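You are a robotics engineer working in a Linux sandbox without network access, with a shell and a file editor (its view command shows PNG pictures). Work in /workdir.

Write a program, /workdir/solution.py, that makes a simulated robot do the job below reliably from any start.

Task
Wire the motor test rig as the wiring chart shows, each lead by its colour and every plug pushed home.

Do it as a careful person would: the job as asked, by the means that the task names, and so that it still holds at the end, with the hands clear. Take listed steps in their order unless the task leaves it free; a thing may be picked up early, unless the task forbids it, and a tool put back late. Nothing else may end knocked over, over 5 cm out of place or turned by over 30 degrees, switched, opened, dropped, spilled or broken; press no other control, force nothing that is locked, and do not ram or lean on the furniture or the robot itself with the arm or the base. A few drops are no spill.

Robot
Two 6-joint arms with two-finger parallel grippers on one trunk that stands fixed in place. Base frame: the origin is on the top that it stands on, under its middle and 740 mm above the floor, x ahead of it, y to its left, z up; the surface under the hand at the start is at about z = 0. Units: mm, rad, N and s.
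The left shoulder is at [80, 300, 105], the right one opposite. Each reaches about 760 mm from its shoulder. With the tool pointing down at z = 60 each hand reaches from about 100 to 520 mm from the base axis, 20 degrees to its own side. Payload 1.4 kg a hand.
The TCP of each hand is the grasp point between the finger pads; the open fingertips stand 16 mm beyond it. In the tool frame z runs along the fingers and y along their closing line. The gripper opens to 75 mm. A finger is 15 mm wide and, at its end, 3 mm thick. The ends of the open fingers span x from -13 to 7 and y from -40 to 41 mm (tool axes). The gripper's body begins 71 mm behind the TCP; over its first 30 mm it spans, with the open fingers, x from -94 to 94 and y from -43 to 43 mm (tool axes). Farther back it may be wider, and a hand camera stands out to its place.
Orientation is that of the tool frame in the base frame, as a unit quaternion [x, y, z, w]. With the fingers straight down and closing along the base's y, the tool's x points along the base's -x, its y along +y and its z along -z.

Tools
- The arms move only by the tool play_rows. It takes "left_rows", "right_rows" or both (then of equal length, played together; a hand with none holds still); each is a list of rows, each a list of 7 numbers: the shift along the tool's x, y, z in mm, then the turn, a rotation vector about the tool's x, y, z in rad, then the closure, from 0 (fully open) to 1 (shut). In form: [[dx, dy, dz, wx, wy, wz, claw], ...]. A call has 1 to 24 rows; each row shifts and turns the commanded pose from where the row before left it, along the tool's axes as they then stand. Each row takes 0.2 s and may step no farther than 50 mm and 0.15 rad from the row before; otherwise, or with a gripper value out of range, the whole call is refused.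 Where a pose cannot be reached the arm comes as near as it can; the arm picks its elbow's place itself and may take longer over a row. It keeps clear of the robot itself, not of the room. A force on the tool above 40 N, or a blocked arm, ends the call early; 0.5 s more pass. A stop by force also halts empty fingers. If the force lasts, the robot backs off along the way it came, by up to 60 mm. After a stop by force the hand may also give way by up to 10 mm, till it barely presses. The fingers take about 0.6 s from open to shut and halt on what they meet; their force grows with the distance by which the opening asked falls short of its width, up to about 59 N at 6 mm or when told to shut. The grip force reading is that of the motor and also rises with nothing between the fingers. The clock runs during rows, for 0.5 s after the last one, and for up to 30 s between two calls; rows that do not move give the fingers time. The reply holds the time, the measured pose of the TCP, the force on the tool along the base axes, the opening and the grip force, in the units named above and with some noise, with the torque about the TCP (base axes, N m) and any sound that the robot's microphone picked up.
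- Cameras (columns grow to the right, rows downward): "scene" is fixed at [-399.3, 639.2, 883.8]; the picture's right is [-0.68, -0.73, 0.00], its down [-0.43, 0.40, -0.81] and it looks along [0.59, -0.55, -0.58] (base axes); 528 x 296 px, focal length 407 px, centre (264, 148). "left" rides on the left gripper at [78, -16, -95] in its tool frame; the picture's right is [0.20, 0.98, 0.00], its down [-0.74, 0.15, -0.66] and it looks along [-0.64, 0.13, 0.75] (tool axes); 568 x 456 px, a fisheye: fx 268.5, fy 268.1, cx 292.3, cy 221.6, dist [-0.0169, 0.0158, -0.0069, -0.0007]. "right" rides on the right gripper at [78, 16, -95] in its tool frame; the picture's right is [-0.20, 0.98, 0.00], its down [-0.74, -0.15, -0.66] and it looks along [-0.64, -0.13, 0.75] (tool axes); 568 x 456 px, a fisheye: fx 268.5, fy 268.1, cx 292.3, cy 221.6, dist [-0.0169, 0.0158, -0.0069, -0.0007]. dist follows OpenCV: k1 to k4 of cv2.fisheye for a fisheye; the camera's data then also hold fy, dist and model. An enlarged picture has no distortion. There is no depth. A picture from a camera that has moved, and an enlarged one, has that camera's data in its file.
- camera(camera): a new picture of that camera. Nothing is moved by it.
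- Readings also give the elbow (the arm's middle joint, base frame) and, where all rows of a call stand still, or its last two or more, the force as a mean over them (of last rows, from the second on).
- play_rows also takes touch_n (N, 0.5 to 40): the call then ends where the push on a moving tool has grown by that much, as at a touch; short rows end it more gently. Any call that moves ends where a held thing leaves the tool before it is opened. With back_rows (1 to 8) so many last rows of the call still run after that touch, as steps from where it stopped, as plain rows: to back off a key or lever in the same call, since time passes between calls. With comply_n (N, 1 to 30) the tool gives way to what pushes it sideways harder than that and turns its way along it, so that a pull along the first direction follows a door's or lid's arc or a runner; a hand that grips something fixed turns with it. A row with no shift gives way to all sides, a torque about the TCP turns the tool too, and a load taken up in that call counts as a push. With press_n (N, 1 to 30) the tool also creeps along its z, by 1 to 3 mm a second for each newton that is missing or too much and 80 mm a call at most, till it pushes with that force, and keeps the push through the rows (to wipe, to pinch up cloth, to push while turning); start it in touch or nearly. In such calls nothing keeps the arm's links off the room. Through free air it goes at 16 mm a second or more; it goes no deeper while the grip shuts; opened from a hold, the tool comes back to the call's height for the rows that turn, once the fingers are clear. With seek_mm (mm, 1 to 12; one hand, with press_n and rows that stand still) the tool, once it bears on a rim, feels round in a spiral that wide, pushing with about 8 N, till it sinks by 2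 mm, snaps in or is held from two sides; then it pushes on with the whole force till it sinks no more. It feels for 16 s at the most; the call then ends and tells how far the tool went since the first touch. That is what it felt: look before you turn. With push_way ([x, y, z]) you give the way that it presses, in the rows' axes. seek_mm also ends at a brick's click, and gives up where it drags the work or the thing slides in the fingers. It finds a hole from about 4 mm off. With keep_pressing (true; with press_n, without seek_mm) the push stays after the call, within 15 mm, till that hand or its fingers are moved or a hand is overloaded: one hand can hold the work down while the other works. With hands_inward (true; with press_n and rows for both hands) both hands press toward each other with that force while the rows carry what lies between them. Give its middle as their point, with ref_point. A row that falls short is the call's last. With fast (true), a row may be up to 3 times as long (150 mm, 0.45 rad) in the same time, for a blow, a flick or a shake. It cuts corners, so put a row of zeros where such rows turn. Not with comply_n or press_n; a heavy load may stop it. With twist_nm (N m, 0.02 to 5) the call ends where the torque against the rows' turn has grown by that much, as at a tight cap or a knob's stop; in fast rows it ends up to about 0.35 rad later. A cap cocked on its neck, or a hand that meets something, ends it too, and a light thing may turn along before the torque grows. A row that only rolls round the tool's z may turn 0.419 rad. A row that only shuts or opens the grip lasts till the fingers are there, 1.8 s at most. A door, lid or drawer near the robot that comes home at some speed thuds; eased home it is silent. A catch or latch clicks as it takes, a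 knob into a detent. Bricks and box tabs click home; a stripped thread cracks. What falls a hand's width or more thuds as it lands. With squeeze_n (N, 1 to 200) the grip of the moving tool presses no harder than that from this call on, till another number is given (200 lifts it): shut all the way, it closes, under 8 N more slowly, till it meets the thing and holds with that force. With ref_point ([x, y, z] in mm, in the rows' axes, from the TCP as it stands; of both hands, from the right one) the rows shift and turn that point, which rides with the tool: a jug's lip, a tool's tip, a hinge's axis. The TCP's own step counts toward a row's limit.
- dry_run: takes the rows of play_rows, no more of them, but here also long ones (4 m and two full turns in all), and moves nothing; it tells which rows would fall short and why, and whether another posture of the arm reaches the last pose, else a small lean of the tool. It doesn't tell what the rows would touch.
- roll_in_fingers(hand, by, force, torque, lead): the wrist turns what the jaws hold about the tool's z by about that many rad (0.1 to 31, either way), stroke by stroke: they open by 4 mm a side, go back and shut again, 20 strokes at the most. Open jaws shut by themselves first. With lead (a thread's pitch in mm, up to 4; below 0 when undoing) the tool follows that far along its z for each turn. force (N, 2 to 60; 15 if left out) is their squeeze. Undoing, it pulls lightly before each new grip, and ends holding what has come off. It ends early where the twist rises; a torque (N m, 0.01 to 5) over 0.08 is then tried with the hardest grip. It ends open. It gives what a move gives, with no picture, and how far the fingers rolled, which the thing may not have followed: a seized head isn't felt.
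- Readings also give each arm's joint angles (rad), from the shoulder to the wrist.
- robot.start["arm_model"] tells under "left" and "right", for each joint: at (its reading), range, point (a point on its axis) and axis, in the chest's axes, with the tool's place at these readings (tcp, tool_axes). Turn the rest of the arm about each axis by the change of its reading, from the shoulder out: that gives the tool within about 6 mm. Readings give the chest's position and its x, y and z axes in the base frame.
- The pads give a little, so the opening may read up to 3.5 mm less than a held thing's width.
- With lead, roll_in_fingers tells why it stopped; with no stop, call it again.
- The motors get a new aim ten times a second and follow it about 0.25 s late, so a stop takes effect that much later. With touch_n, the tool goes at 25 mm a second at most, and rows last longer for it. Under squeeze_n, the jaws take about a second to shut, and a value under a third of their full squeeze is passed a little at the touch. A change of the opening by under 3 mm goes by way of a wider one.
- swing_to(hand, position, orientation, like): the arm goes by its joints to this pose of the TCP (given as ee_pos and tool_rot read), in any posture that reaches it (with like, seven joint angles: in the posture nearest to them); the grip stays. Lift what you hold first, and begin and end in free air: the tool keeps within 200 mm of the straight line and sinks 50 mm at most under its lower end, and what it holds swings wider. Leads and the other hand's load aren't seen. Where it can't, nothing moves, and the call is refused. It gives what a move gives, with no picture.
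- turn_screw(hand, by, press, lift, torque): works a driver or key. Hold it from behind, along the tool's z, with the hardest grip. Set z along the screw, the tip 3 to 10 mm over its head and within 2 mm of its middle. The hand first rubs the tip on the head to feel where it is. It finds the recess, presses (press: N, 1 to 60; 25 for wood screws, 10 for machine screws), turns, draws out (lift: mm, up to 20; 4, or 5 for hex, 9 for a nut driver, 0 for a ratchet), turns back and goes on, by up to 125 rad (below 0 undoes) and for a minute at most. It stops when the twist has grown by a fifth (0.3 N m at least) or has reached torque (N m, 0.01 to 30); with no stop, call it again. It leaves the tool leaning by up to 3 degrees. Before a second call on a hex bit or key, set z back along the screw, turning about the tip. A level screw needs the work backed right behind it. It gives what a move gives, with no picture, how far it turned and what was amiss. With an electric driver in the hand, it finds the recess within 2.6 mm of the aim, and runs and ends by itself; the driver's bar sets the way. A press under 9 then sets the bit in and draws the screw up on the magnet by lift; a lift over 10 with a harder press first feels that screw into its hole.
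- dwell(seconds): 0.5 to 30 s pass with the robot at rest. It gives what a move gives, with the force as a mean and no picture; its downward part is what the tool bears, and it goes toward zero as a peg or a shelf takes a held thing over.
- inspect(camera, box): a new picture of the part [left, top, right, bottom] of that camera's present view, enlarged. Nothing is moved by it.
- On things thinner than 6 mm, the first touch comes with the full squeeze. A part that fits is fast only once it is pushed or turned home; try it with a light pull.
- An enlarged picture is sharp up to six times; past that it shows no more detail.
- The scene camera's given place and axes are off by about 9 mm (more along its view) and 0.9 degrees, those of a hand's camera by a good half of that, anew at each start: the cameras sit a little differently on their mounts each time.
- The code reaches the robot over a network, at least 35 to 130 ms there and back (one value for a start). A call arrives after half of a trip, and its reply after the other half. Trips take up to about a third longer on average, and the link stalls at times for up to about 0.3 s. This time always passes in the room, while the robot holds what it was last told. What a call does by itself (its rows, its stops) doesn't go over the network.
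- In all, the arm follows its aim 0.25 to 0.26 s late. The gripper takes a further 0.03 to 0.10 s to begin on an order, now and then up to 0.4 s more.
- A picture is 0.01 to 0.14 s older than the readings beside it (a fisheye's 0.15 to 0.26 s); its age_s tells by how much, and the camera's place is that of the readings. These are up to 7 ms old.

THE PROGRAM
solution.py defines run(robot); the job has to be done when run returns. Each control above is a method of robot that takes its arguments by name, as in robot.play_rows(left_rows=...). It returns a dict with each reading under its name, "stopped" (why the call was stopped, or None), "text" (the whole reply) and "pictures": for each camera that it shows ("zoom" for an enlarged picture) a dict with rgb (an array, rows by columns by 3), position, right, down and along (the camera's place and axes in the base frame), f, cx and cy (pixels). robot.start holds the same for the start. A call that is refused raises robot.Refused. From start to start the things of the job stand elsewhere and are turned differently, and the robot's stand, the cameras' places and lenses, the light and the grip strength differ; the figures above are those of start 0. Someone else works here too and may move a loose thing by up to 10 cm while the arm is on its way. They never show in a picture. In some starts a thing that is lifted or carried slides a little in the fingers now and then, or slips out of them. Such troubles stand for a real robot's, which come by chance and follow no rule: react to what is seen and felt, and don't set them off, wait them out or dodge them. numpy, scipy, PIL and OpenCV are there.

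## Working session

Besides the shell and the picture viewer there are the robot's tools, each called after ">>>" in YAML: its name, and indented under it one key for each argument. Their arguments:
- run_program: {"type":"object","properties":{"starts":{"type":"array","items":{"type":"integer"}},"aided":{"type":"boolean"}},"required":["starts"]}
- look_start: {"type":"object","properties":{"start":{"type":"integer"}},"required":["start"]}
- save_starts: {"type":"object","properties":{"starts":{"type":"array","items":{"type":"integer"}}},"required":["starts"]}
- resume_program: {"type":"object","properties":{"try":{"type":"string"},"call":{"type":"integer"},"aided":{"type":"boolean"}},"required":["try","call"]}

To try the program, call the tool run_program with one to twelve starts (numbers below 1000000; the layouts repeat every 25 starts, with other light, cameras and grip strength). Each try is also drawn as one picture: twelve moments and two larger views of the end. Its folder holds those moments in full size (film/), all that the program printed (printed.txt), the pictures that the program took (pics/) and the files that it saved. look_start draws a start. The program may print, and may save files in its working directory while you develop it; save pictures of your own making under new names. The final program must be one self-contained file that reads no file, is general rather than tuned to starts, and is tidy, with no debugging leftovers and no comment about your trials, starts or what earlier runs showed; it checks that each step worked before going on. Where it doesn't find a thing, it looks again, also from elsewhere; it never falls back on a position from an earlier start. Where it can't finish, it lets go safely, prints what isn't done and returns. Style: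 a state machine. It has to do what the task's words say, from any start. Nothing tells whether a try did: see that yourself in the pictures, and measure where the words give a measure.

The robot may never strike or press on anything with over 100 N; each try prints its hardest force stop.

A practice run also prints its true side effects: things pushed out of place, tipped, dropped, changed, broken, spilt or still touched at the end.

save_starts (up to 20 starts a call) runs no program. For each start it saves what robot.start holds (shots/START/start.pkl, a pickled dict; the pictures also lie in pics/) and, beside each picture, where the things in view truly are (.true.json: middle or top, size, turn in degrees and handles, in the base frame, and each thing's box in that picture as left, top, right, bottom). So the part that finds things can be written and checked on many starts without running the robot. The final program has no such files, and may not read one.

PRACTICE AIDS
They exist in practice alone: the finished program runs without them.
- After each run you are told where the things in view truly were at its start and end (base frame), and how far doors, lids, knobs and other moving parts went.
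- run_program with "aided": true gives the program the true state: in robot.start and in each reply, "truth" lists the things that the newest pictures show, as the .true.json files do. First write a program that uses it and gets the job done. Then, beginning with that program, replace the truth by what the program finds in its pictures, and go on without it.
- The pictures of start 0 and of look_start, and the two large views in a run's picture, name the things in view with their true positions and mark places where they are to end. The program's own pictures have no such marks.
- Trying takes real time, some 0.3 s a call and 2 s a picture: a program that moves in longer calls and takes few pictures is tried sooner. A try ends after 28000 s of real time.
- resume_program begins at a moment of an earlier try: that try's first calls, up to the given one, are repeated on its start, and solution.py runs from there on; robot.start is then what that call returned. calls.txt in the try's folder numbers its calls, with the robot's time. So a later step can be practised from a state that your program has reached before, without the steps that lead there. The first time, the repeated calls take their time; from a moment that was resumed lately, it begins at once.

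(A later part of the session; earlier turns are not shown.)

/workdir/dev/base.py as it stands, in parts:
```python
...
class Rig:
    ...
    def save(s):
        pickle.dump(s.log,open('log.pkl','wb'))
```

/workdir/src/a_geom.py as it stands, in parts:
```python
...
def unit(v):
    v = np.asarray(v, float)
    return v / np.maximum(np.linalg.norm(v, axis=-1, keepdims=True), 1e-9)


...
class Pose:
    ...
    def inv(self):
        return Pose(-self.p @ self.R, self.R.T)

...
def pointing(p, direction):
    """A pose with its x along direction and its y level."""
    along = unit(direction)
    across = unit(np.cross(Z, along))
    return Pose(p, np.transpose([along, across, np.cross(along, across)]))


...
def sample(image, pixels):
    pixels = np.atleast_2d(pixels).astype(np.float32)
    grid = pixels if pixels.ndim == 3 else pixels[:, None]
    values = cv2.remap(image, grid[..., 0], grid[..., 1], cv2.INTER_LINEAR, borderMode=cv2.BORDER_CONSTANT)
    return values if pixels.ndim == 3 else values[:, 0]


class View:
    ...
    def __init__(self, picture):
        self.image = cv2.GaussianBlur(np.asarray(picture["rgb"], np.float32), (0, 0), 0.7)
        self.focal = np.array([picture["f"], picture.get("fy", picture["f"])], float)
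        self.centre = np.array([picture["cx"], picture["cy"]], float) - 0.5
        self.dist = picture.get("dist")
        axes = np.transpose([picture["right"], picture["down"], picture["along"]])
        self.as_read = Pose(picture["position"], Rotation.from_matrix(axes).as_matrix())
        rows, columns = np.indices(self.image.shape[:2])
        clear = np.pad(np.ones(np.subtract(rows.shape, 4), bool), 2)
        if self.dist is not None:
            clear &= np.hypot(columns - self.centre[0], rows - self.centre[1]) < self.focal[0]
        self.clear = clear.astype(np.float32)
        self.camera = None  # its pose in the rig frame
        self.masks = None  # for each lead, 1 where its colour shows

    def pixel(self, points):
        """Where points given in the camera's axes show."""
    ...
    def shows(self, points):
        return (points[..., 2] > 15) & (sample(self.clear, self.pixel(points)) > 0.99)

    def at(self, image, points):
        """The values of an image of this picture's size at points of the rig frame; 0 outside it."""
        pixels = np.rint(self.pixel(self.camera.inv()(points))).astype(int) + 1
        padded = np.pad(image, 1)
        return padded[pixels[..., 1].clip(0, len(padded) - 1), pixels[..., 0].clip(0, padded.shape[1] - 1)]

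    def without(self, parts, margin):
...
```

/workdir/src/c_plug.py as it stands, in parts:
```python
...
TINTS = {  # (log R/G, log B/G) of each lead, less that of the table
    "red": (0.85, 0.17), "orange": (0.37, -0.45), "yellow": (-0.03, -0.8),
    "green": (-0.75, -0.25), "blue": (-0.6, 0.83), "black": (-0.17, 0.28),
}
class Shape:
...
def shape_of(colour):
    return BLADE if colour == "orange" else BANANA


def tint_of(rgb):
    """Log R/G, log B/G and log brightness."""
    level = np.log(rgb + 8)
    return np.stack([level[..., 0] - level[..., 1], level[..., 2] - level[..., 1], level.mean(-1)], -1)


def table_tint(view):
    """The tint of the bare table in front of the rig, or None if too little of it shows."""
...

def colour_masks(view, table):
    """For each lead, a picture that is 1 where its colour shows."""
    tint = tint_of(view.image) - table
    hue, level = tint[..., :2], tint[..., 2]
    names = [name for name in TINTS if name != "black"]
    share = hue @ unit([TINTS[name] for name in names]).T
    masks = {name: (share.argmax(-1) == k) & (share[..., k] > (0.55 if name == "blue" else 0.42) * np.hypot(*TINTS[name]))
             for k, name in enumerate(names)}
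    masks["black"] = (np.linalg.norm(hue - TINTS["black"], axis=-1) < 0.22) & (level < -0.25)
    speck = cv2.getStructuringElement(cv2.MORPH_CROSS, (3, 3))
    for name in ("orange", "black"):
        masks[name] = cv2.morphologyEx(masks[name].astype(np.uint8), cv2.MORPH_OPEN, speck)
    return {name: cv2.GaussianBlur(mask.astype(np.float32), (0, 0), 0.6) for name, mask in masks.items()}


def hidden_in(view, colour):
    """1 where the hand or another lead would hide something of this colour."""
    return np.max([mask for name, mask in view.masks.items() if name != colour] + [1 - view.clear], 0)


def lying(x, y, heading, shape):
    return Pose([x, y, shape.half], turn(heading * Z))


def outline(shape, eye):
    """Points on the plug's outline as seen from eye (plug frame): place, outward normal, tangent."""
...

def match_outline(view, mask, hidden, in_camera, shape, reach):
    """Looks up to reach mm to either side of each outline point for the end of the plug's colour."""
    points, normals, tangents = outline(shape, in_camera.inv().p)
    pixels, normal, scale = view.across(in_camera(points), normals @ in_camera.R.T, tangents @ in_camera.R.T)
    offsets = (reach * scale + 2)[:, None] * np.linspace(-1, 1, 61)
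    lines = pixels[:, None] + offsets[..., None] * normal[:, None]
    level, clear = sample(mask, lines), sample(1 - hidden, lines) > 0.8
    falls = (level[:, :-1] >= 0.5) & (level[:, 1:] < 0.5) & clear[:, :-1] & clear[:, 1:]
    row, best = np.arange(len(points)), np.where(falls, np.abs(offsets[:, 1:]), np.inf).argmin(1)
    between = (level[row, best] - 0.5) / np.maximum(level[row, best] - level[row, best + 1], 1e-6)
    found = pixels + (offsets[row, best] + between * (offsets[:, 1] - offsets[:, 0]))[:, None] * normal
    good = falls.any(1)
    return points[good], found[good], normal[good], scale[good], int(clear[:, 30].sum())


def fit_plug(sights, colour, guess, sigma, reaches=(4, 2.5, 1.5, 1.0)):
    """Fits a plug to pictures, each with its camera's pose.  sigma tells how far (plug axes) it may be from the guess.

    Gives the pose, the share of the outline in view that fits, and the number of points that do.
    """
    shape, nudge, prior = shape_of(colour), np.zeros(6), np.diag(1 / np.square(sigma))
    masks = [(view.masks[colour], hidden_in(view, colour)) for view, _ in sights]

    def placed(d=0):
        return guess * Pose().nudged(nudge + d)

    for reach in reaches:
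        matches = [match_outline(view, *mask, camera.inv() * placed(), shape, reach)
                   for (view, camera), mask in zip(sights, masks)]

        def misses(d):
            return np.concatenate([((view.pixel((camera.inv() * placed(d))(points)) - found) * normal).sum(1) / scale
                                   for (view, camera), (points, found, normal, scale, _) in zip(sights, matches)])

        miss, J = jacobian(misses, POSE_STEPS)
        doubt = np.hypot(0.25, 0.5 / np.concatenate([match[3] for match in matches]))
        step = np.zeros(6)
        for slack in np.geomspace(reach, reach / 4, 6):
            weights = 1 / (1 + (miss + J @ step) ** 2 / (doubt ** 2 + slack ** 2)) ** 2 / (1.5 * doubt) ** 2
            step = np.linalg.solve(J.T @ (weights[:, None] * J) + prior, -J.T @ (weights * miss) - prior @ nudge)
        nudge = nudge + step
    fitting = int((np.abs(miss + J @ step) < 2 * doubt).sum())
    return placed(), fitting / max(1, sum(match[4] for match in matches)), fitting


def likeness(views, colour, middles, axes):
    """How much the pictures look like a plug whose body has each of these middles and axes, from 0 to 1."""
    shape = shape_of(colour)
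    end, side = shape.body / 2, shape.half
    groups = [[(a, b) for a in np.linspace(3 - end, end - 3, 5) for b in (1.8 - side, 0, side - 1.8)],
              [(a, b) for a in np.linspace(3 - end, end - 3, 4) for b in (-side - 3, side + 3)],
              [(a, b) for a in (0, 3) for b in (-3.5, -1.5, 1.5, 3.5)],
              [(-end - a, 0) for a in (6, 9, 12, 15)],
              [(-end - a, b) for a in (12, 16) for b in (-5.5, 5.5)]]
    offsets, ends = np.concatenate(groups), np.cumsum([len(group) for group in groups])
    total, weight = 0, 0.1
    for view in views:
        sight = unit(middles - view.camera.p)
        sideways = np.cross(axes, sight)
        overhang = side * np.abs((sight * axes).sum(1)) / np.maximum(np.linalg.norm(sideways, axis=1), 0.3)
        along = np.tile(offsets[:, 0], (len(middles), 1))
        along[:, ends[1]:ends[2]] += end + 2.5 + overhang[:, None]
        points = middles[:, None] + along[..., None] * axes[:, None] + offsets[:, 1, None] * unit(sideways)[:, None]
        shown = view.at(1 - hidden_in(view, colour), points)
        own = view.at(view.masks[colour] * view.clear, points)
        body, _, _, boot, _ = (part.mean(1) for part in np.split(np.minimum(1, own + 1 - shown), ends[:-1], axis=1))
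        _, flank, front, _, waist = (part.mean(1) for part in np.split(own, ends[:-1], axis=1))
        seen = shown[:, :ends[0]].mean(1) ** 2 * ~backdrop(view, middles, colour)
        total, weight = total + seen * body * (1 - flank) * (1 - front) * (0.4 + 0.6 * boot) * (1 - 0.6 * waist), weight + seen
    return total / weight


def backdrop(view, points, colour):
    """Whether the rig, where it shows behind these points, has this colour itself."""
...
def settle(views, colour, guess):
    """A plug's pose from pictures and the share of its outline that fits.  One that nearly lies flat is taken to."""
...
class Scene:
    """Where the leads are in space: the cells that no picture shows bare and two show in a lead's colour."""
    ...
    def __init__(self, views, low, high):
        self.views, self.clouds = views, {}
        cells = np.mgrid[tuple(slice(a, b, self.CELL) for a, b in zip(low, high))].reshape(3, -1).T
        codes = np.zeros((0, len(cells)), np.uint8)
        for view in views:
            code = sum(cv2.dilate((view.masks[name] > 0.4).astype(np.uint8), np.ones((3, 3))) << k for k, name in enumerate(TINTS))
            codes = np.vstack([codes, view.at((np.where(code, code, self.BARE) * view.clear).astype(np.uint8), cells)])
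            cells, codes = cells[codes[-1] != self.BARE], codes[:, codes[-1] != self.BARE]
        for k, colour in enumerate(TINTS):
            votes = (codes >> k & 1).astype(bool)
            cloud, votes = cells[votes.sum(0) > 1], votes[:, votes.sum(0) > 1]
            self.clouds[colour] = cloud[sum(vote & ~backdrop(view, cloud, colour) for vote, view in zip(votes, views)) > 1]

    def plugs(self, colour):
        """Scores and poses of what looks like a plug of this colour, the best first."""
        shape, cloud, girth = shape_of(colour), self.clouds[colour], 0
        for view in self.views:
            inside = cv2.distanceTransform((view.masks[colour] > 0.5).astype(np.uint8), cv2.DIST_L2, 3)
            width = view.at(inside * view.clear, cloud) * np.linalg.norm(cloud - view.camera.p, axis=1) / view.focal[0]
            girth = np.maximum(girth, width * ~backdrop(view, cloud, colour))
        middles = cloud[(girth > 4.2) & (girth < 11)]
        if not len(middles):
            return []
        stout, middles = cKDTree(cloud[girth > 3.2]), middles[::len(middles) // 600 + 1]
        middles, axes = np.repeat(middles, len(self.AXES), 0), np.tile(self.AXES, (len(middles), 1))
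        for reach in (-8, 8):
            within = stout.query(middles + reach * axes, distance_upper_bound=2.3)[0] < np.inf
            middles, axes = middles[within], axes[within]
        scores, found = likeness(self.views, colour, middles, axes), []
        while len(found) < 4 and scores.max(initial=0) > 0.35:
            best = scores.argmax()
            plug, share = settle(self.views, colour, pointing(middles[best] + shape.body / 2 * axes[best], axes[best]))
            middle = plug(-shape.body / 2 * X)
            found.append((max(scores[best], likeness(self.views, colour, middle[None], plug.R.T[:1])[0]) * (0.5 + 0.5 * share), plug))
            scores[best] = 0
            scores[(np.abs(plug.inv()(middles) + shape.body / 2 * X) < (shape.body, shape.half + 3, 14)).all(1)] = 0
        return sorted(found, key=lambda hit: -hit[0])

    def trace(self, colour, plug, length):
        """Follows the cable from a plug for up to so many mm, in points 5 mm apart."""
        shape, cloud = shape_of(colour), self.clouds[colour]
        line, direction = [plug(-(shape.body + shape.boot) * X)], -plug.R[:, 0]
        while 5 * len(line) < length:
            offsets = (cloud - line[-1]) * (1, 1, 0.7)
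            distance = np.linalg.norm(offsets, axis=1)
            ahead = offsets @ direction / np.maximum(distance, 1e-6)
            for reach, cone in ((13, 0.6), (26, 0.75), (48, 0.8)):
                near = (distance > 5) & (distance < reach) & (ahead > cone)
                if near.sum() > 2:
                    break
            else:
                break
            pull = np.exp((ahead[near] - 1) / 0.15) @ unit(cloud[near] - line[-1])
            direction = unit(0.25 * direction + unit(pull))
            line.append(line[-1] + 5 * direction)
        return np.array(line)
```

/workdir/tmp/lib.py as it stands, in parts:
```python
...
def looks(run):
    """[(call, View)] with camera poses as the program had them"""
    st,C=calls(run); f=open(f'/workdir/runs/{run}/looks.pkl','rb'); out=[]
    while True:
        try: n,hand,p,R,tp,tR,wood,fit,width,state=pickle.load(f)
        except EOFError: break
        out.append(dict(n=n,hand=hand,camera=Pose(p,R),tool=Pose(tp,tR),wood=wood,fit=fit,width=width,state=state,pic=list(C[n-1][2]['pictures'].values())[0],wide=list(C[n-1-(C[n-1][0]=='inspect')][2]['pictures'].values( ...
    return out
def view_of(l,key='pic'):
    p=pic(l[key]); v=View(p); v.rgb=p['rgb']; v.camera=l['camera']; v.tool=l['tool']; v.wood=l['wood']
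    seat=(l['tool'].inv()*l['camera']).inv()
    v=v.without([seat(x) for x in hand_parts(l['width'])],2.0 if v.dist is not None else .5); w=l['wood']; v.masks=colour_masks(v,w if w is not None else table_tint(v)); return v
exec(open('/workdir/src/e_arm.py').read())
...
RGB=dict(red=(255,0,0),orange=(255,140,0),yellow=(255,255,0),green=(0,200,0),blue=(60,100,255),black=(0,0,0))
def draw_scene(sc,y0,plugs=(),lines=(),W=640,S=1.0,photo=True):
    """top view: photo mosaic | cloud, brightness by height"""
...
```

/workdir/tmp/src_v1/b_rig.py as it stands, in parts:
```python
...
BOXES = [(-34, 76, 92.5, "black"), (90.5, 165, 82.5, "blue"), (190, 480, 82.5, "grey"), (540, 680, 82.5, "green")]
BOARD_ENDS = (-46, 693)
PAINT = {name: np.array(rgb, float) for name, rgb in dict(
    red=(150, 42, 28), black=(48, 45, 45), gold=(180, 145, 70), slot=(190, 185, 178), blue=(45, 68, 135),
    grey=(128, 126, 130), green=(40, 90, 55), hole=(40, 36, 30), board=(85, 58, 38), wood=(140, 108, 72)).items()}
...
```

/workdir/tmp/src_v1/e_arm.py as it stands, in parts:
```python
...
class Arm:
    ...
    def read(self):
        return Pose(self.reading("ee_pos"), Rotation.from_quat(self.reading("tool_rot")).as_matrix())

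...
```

View /workdir/tmp/a.png

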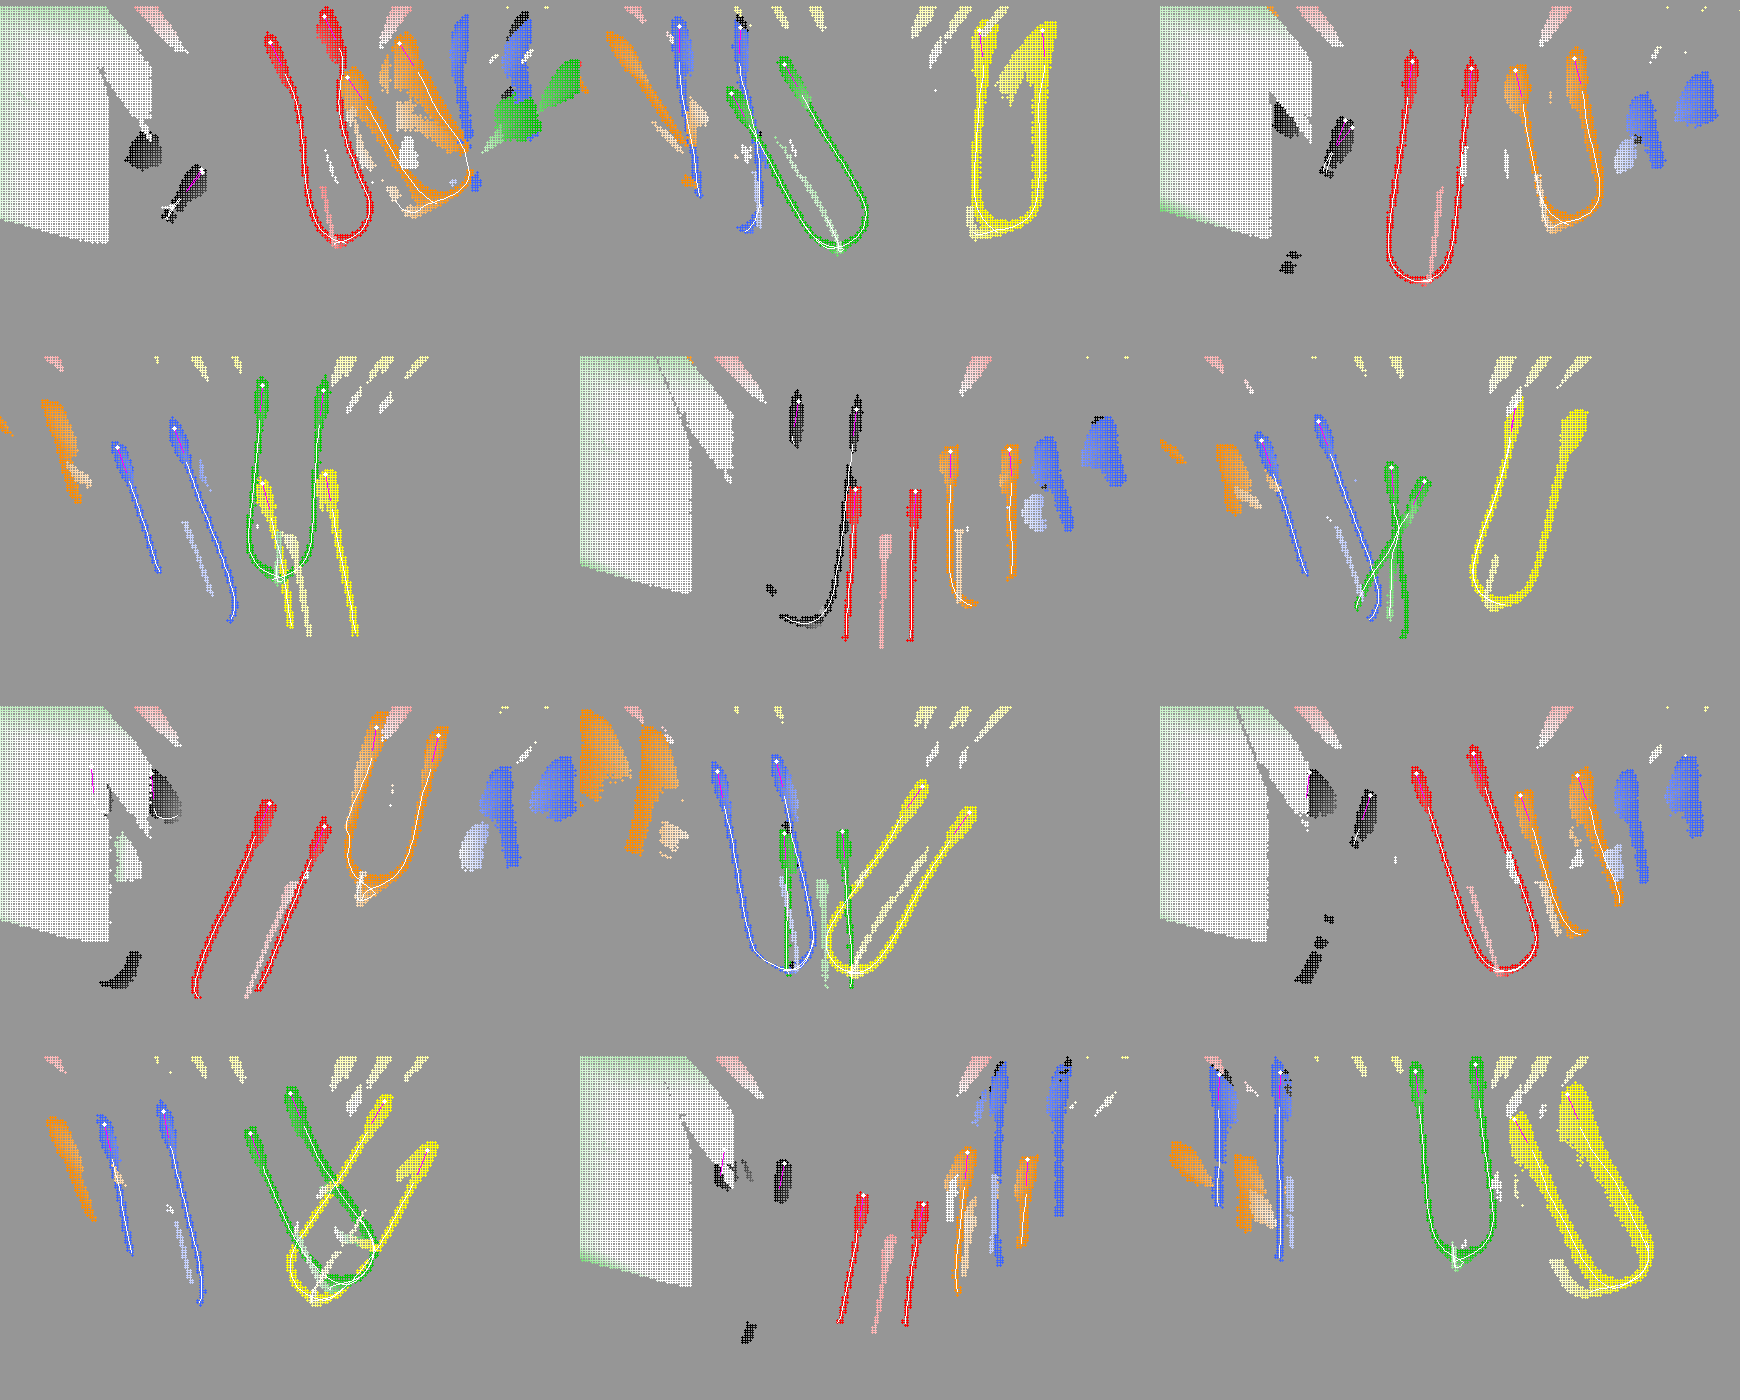

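```bash
cd /workdir; cat > tmp/m.py <<'EOF'
exec(open('/workdir/tmp/lib.py').read())
ims=[]
for i,k in ((12,0),(19,0),(23,3),(20,5)):
    l=[l for l in looks(f'013_start{i}') if l['width']<30][k]; v=view_of(l)
    im=v.rgb[::-1,::-1]; lab=np.full_like(im,150)
    for c,m in v.masks.items(): lab[m[::-1,::-1]>.5]=RGB[c]
    lab[v.clear[::-1,::-1]==0]//=2
    ims.append(np.hstack([cv2.resize(x[190:],None,fx=1.6,fy=1.6,interpolation=cv2.INTER_NEAREST) for x in (im,lab)]))
    print(i,l['wood'])
    if i in(12,23):
      for c in RGB:
        row=v.masks[c][120]>.5
        if row.any():
            u=np.flatnonzero(row)[0]; print(c,' '.join('%d,%d,%d'%tuple(p) for p in v.rgb[120,max(0,u-4):u+12]))
Image.fromarray(np.vstack(ims)).save('tmp/a.png')
EOF
python3 tmp/m.py
```

```text
12 [ 0.24 -0.3   4.64]
red 100,74,52 100,73,52 105,70,51 113,61,45 121,46,35 133,43,36 132,44,37 120,48,38 108,58,43 100,68,49 98,74,54 97,76,55 99,77,55 102,79,57 106,82,60 108,85,61
orange 101,75,50 99,74,49 98,73,48 102,72,47 105,67,38 120,68,32 140,72,29 154,76,26 159,77,24 159,76,24 160,78,27 164,84,34 156,79,31 132,61,15 115,49,7 109,46,7
green 81,62,41 69,54,35 48,39,23 31,28,14 24,28,15 24,31,18 26,35,21 29,40,24 32,43,27 35,45,30 36,49,32 37,50,32 35,51,32 36,53,33 40,57,37 44,61,41
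blue 118,90,63 117,90,69 110,90,83 92,85,104 65,76,119 50,72,128 40,65,120 30,51,96 23,36,67 28,31,47 41,36,38 59,48,40 75,60,45 90,72,52 99,79,56 105,82,59
black 1,1,0 1,1,0 2,2,2 2,1,2 1,1,1 1,1,1 0,1,0 0,1,0 0,0,0 0,0,0 1,0,0 0,0,0
19 [ 0.19 -0.31  4.62]
23 [ 0.2  -0.29  5.05]
yellow 176,140,97 178,142,92 187,151,88 204,166,88 223,185,88 242,203,88 251,212,83 249,210,76 236,197,67 212,174,57 190,153,55 171,136,58 157,125,64 149,118,71 152,122,82 161,131,94
green 163,129,91 158,127,88 148,127,86 130,129,81 103,130,75 89,140,80 83,143,81 78,129,70 87,114,65 115,115,73 134,114,78 141,112,77 146,114,80 149,117,83 154,122,86 159,126,89
blue 106,84,63 91,73,58 82,71,66 76,73,87 59,71,109 56,81,142 71,99,168 98,112,167 136,129,149 163,139,126 174,142,111 177,143,106 182,147,108 185,150,110 188,153,113 191,155,114
black 0,0,0 0,0,0 0,0,0 1,0,1 1,1,1 0,0,0 0,0,0 1,1,1 1,2,1 1,1,0 1,0,0 1,0,0
20 [ 0.13 -0.27  4.68]
```

View /workdir/tmp/a.png

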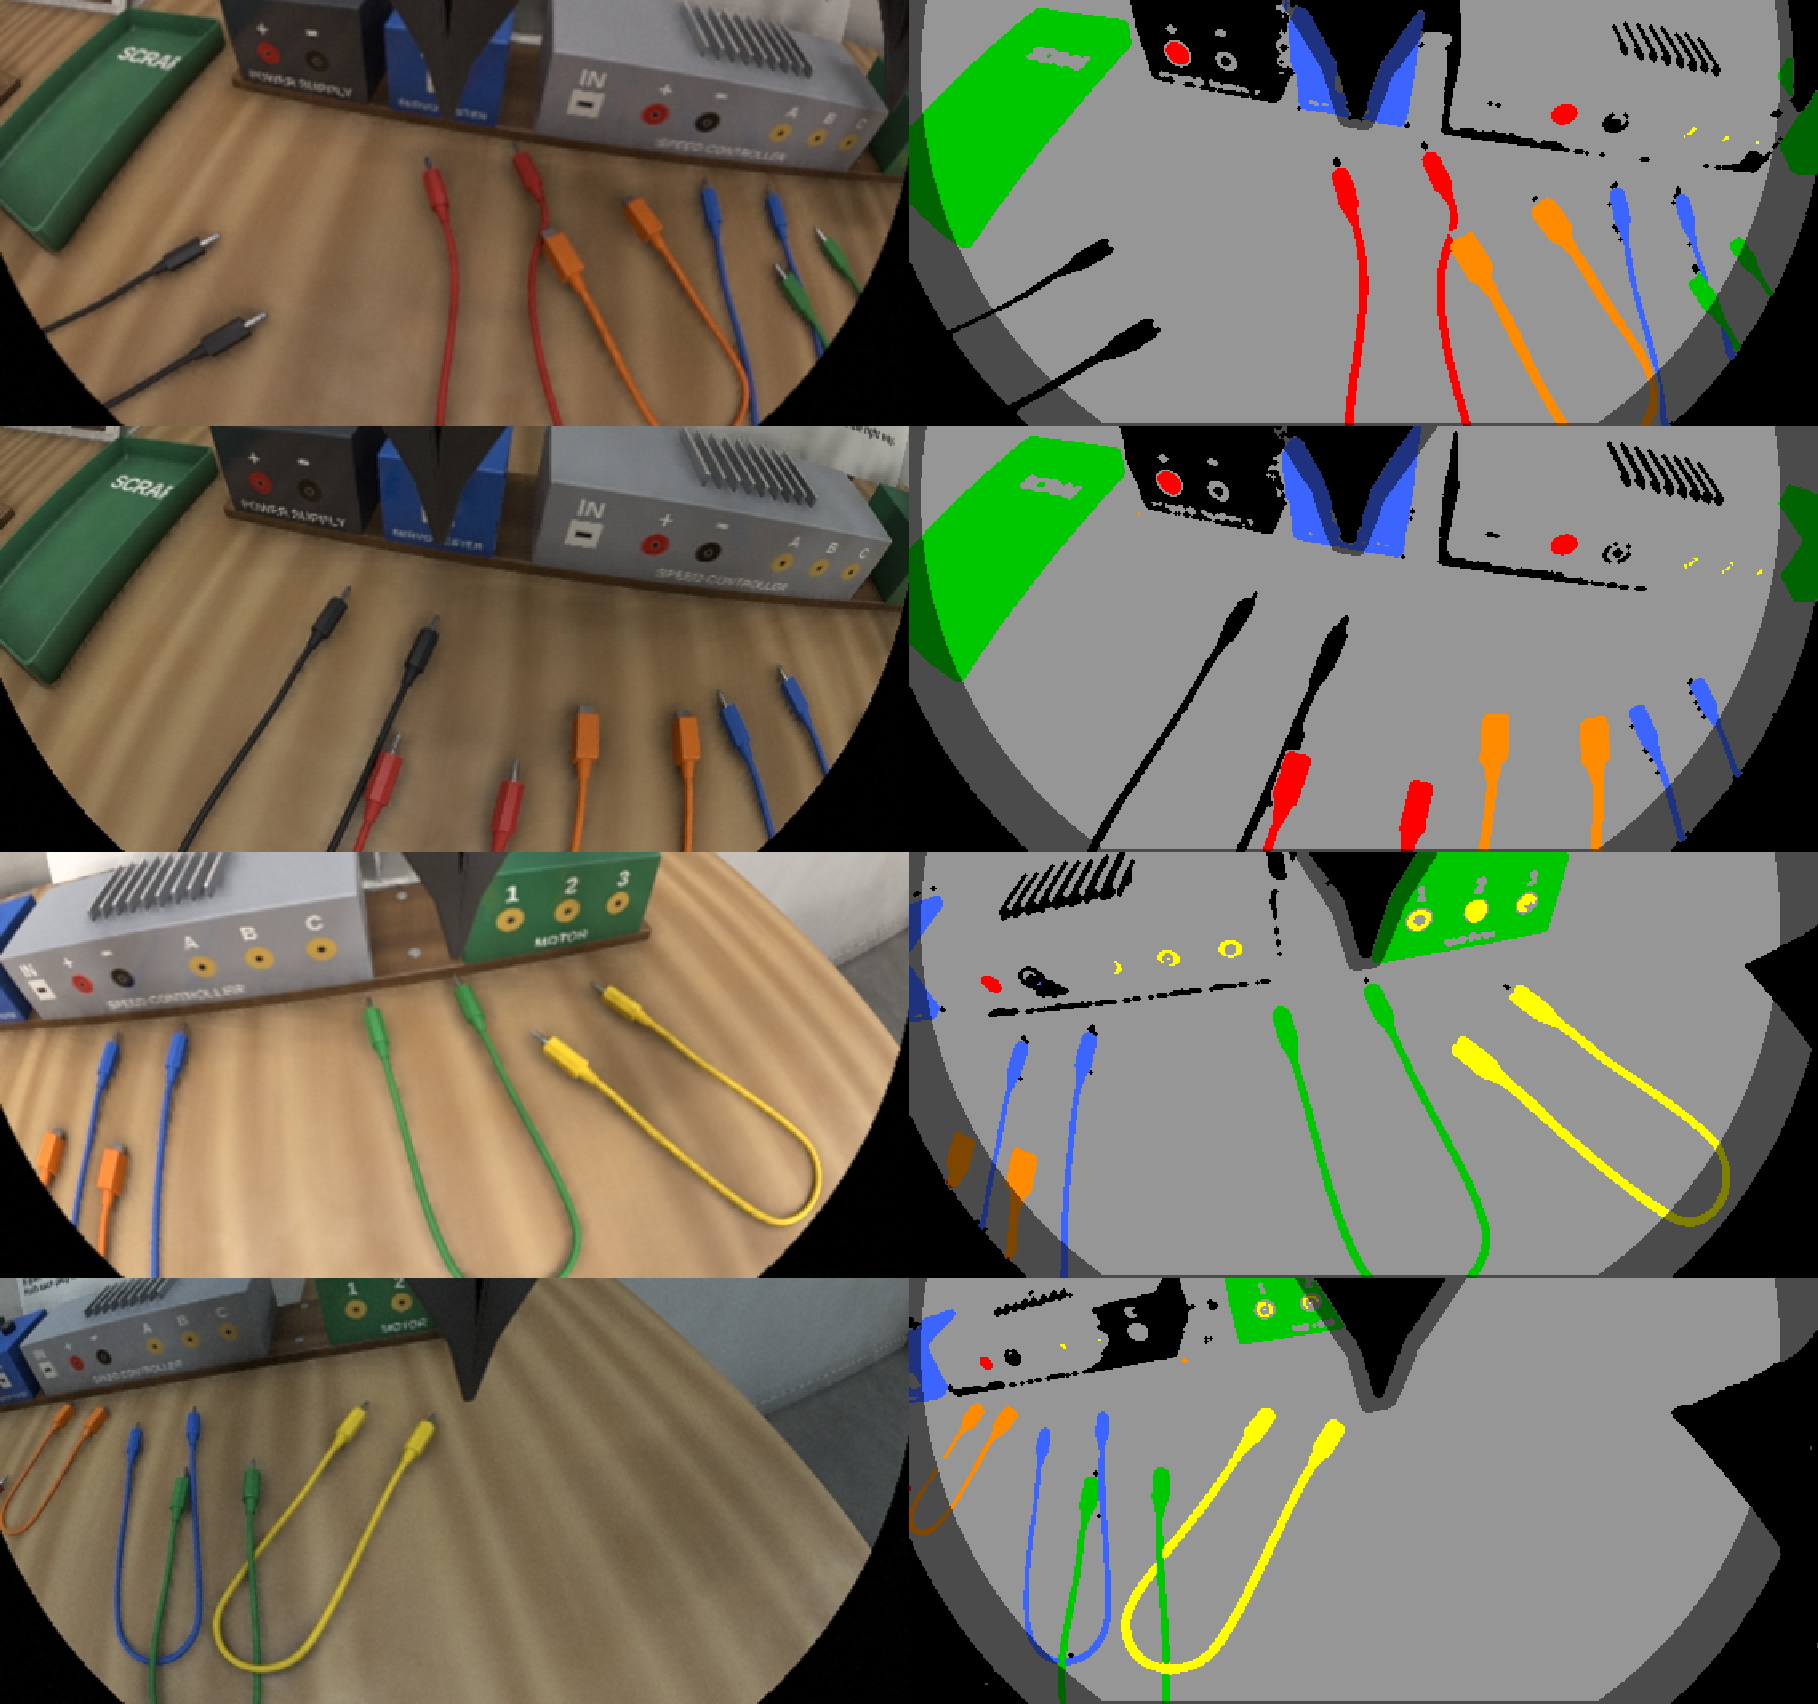

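```bash
cd /workdir; python3 - <<'EOF'
a=open('src/a_geom.py').read()
a=a.replace("< self.focal[0]\n","< 1.04 * self.focal[0]\n")
a=a.replace('''        self.masks = None  # for each lead, 1 where its colour shows
''','''        self.masks = self.hidden = None  # for each lead: 1 where its colour shows, and where something would hide it
''')
a=a.replace('''    def at(self, image, points):
        """The values of an image of this picture's size at points of the rig frame; 0 outside it."""
        pixels = np.rint(self.pixel(self.camera.inv()(points))).astype(int) + 1
        padded = np.pad(image, 1)
        return padded[pixels[..., 1].clip(0, len(padded) - 1), pixels[..., 0].clip(0, padded.shape[1] - 1)]
''','''    def index(self, points):
        """Rows and columns of points of the rig frame.  Those outside the picture fall on its border, which is not clear."""
        pixels = np.rint(self.pixel(self.camera.inv()(points))).astype(int)
        return pixels[..., 1].clip(0, len(self.clear) - 1), pixels[..., 0].clip(0, self.clear.shape[1] - 1)
''')
open('src/a_geom.py','w').write(a)
c=open('src/c_plug.py').read()
i=c.index('def colour_masks'); j=c.index('def lying')
c=c[:i]+'''def find_colours(view, table):
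    """Marks in a picture where each lead's colour shows.  table is the tint of the bare table."""
    tint = tint_of(view.image) - table
    hue, level = tint[..., :2], tint[..., 2]
    names = [name for name in TINTS if name != "black"]
    share = hue @ unit([TINTS[name] for name in names]).T.astype(np.float32)
    vivid = (view.image / np.exp([table[0], 0, table[1]]).astype(np.float32)).std(2)
    inner = vivid > 0.5 * cv2.dilate(vivid, np.ones((5, 5)))
    masks = {name: (share.argmax(-1) == k) & (share[..., k] > (0.5 if name == "blue" else 0.4) * np.hypot(*TINTS[name]))
             for k, name in enumerate(names)}
    for name in ("orange", "yellow"):
        masks[name] &= inner
    masks["orange"] = cv2.morphologyEx(masks["orange"].astype(np.uint8), cv2.MORPH_OPEN, np.ones((2, 2)), anchor=(0, 0)) > 0
    fringe = cv2.dilate((masks["blue"] | masks["green"]).astype(np.uint8), np.ones((5, 5))) > 0
    dip = cv2.morphologyEx(level, cv2.MORPH_BLACKHAT, np.ones((9, 9)))
    masks["black"] = (np.linalg.norm(hue - TINTS["black"], axis=-1) < np.where(dip > 0.35, 0.28, 0.22)) & (level < -0.25) & ~fringe
    view.masks = {name: cv2.GaussianBlur(mask.astype(np.float32), (0, 0), 0.6) * view.clear for name, mask in masks.items()}
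    leads = sum(view.masks.values())
    view.hidden = {name: np.maximum(leads - mask, 1 - view.clear) for name, mask in view.masks.items()}


'''+c[j:]
c=c.replace('def match_outline(view, mask, hidden, in_camera, shape, reach):','def match_outline(view, colour, in_camera, reach):')
c=c.replace('outline(shape, in_camera.inv().p)','outline(shape_of(colour), in_camera.inv().p)')
c=c.replace('sample(mask, lines), sample(1 - hidden, lines) > 0.8','sample(view.masks[colour], lines), sample(1 - view.hidden[colour], lines) > 0.8')
c=c.replace('''    shape, nudge, prior = shape_of(colour), np.zeros(6), np.diag(1 / np.square(sigma))
    masks = [(view.masks[colour], hidden_in(view, colour)) for view, _ in sights]
''','''    nudge, prior = np.zeros(6), np.diag(1 / np.square(sigma))
''')
c=c.replace('''        matches = [match_outline(view, *mask, camera.inv() * placed(), shape, reach)
                   for (view, camera), mask in zip(sights, masks)]
''','''        matches = [match_outline(view, colour, camera.inv() * placed(), reach) for view, camera in sights]
''')
c=c.replace('''        shown = view.at(1 - hidden_in(view, colour), points)
        own = view.at(view.masks[colour] * view.clear, points)
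''','''        index = view.index(points)
        shown, own = 1 - view.hidden[colour][index], view.masks[colour][index]
''')
i=c.index('        self.views, self.clouds = views, {}'); j=c.index('    def trace')
c=c[:i]+'''        self.views, self.clouds = views, {}
        cells = np.mgrid[tuple(slice(a, b, self.CELL) for a, b in zip(low, high))].reshape(3, -1).T
        codes = np.zeros((0, len(cells)), np.uint8)
        for view in views:
            code = sum(cv2.dilate((view.masks[name] > 0.4).astype(np.uint8), np.ones((3, 3))) << k for k, name in enumerate(TINTS))
            codes = np.vstack([codes, (np.where(code, code, self.BARE) * view.clear).astype(np.uint8)[view.index(cells)]])
            cells, codes = cells[codes[-1] != self.BARE], codes[:, codes[-1] != self.BARE]
        for k, colour in enumerate(TINTS):
            votes = (codes >> k & 1).astype(bool)
            cloud, votes = cells[votes.sum(0) > 1], votes[:, votes.sum(0) > 1]
            merit, needed = (40.0 * votes.sum(0) - cloud[:, 2] + 100).astype(np.float32), np.zeros(len(cloud), bool)
            for view, vote in zip(views, votes):  # a cell counts if it is the likeliest cause of some pixel
                best, index = np.zeros(view.clear.shape, np.float32), view.index(cloud)
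                np.maximum.at(best, index, merit * vote)
                vote &= ~backdrop(view, cloud, colour)
                needed |= vote & (merit > cv2.dilate(best, np.ones((3, 3)))[index] - 11)
            self.clouds[colour] = cloud[needed & (votes.sum(0) > 1) & (cloud[:, 0] < -6) & (cloud[:, 1] < TRAY_EDGE)]

    def plugs(self, colour, wanted):
        """Scores and poses of what looks like a loose plug of this colour, the best first."""
        shape, cloud, girth = shape_of(colour), self.clouds[colour], 0
        for view in self.views:
            inside = cv2.distanceTransform((view.masks[colour] > 0.5).astype(np.uint8), cv2.DIST_L2, 3)
            width = inside[view.index(cloud)] * np.linalg.norm(cloud - view.camera.p, axis=1) / view.focal[0]
            girth = np.maximum(girth, width * ~backdrop(view, cloud, colour))
        middles = cloud[(girth > 4) & (girth < 11) & ((cloud[:, 0] < -45) | (cloud[:, 2] < 30))]
        if not len(middles):
            return []
        stout, middles = cKDTree(cloud[girth > 3]), middles[::len(middles) // 500 + 1]
        middles, axes = np.repeat(middles, len(self.AXES), 0), np.tile(self.AXES, (len(middles), 1))
        for reach in (-7, 7):
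            within = stout.query(middles + reach * axes, distance_upper_bound=2.5)[0] < np.inf
            middles, axes = middles[within], axes[within]
        scores, found = likeness(self.views, colour, middles, axes) * (1 - 0.15 * np.abs(axes[:, 2])), []
        while len(found) <= wanted and scores.max(initial=0) > 0.35 and sum(score > 0.75 for score, _ in found) < wanted:
            best = scores.argmax()
            plug, share = settle(self.views, colour, pointing(middles[best] + shape.body / 2 * axes[best], axes[best]))
            middle = plug(-shape.body / 2 * X)
            if all(np.linalg.norm(middle - other(-shape.body / 2 * X)) > 9 for _, other in found):
                found.append((max(scores[best], *likeness(self.views, colour, middle[None], plug.R.T[:1])) * (0.5 + 0.5 * share), plug))
            scores[np.linalg.norm(middles - middles[best], axis=1) < 6] = 0
            scores[(np.abs(plug.inv()(middles) + shape.body / 2 * X) < (shape.body, shape.half + 3, 14)).all(1)] = 0
        return sorted(found, key=lambda hit: -hit[0])

'''+c[j:]
open('src/c_plug.py','w').write(c)
b=open('src/b_rig.py').read()
b=b.replace("BOARD_ENDS = (-46, 693)\n","BOARD_ENDS = (-46, 693)\nTRAY_EDGE = 84.0\n")
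open('src/b_rig.py','w').write(b)
l=open('tmp/lib.py').read()
l=l.replace("v.masks=colour_masks(v,w if w is not None else table_tint(v))","find_colours(v,w if w is not None else table_tint(v))")
open('tmp/lib.py','w').write(l)
EOF
cat > tmp/m.py <<'EOF'
exec(open('/workdir/tmp/lib.py').read())
ims=[]
for i in range(12,24):
  L=[l for l in looks(f'013_start{i}') if l['width']<30]
  for vs,yc,cols in ((L[:3],-150,('black','red','orange')),(L[3:6],-510,('blue','green','yellow'))):
    t0=time.time(); vs=[view_of(l) for l in vs]; t1=time.time(); sc=Scene(vs,(-345,yc-320,2),(3,yc+320,90)); t2=time.time()
    H={c:sc.plugs(c,2) for c in cols}; t3=time.time()
    print(i,f'{t1-t0:.1f} {t2-t1:.1f} {t3-t2:.1f}',' | '.join(c[:3]+' '+' '.join(f'{s:.2f}'+(f'(z{p.p[2]:.0f},{np.degrees(p.slope):.0f})' if p.p[2]>6.5 else '') for s,p in h) for c,h in H.items()))
    pl=[(c,p) for c,h in H.items() for s,p in h[:2]]
    if i in(12,13,19,20,22,23): ims.append(draw_scene(sc,yc+290,pl,[sc.trace(c,p,240) for c,p in pl],W=580)[1][:320])
Image.fromarray(np.vstack([np.hstack(ims[k:k+3]) for k in range(0,12,3)])).save('tmp/a.png')
EOF
python3 tmp/m.py
```

```text
12 0.3 0.8 2.5 bla 0.87(z8,0) 0.76 | red 0.93 0.88 | ora 0.85 0.85
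12 0.2 0.4 2.6 blu 0.93 0.92 | gre 0.94 0.92 | yel 0.92(z8,2) 0.90
13 0.2 0.6 2.7 bla 0.74 0.69 | red 0.96 0.93 | ora 0.87 0.86
13 0.3 0.5 2.8 blu 0.95 0.94 | gre 0.94 0.93 | yel 0.96(z8,0) 0.96(z8,-3)
14 0.3 0.6 2.3 bla 0.66 0.57 | red 0.93 0.92 | ora 0.79(z10,3) 0.75
14 0.3 0.5 2.6 blu 0.94(z8,-0) 0.92(z7,-2) | gre 0.94 0.94 | yel 0.93 0.90
15 0.3 0.6 2.7 bla 0.75 0.65 | red 0.95 0.92 | ora 0.90 0.89(z8,-2)
15 0.2 0.5 2.8 blu 0.94 0.94 | gre 0.95 0.95 | yel 0.94 0.91
16 0.2 0.6 1.9 bla 0.72 0.68 | red 0.94 0.93 | ora 0.92 0.85
16 0.3 0.6 2.9 blu 0.94 0.92 | gre 0.94 0.93 | yel 0.92 0.91
17 0.3 0.7 3.1 bla 0.78 0.75 0.33(z7,-2) | red 0.93 0.93 | ora 0.88 0.86
17 0.3 0.5 2.6 blu 0.93 0.93 | gre 0.94 0.94 | yel 0.90 0.87
18 0.3 0.8 2.4 bla 0.75 0.72 | red 0.95 0.94 | ora 0.89 0.81
18 0.3 0.5 3.2 blu 0.93 0.91 | gre 0.96(z8,1) 0.94 | yel 0.93 0.93(z8,1)
19 0.3 0.6 2.7 bla 0.72 0.63 | red 0.94 0.85 | ora 0.91 0.84
19 0.3 0.5 2.7 blu 0.95 0.93 | gre 0.95(z7,-1) 0.94(z9,5) | yel 0.95 0.89
20 0.3 0.6 2.3 bla 0.69 0.68 | red 0.96 0.94 | ora 0.89 0.86
20 0.2 0.5 3.0 blu 0.95 0.94 | gre 0.90 0.88 | yel 0.94 0.93
21 0.2 0.6 2.6 bla 0.60 0.58 | red 0.95 0.94 | ora 0.88 0.84
21 0.2 0.4 1.8 blu 0.94 0.92 | gre 0.94 0.94 | yel 0.92 0.90
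22 0.2 0.4 1.7 bla 0.82 0.70 | red 0.96 0.94 | ora 0.91 0.85
22 0.2 0.3 2.3 blu 0.94 0.93 | gre 0.96 0.94 | yel 0.94 0.93
23 0.2 0.5 1.8 bla 0.78 0.73 | red 0.94 0.94 | ora 0.89 0.86
23 0.2 0.4 2.1 blu 0.93 0.91 | gre 0.92 0.91 | yel 0.93 0.92(z8,3)
```

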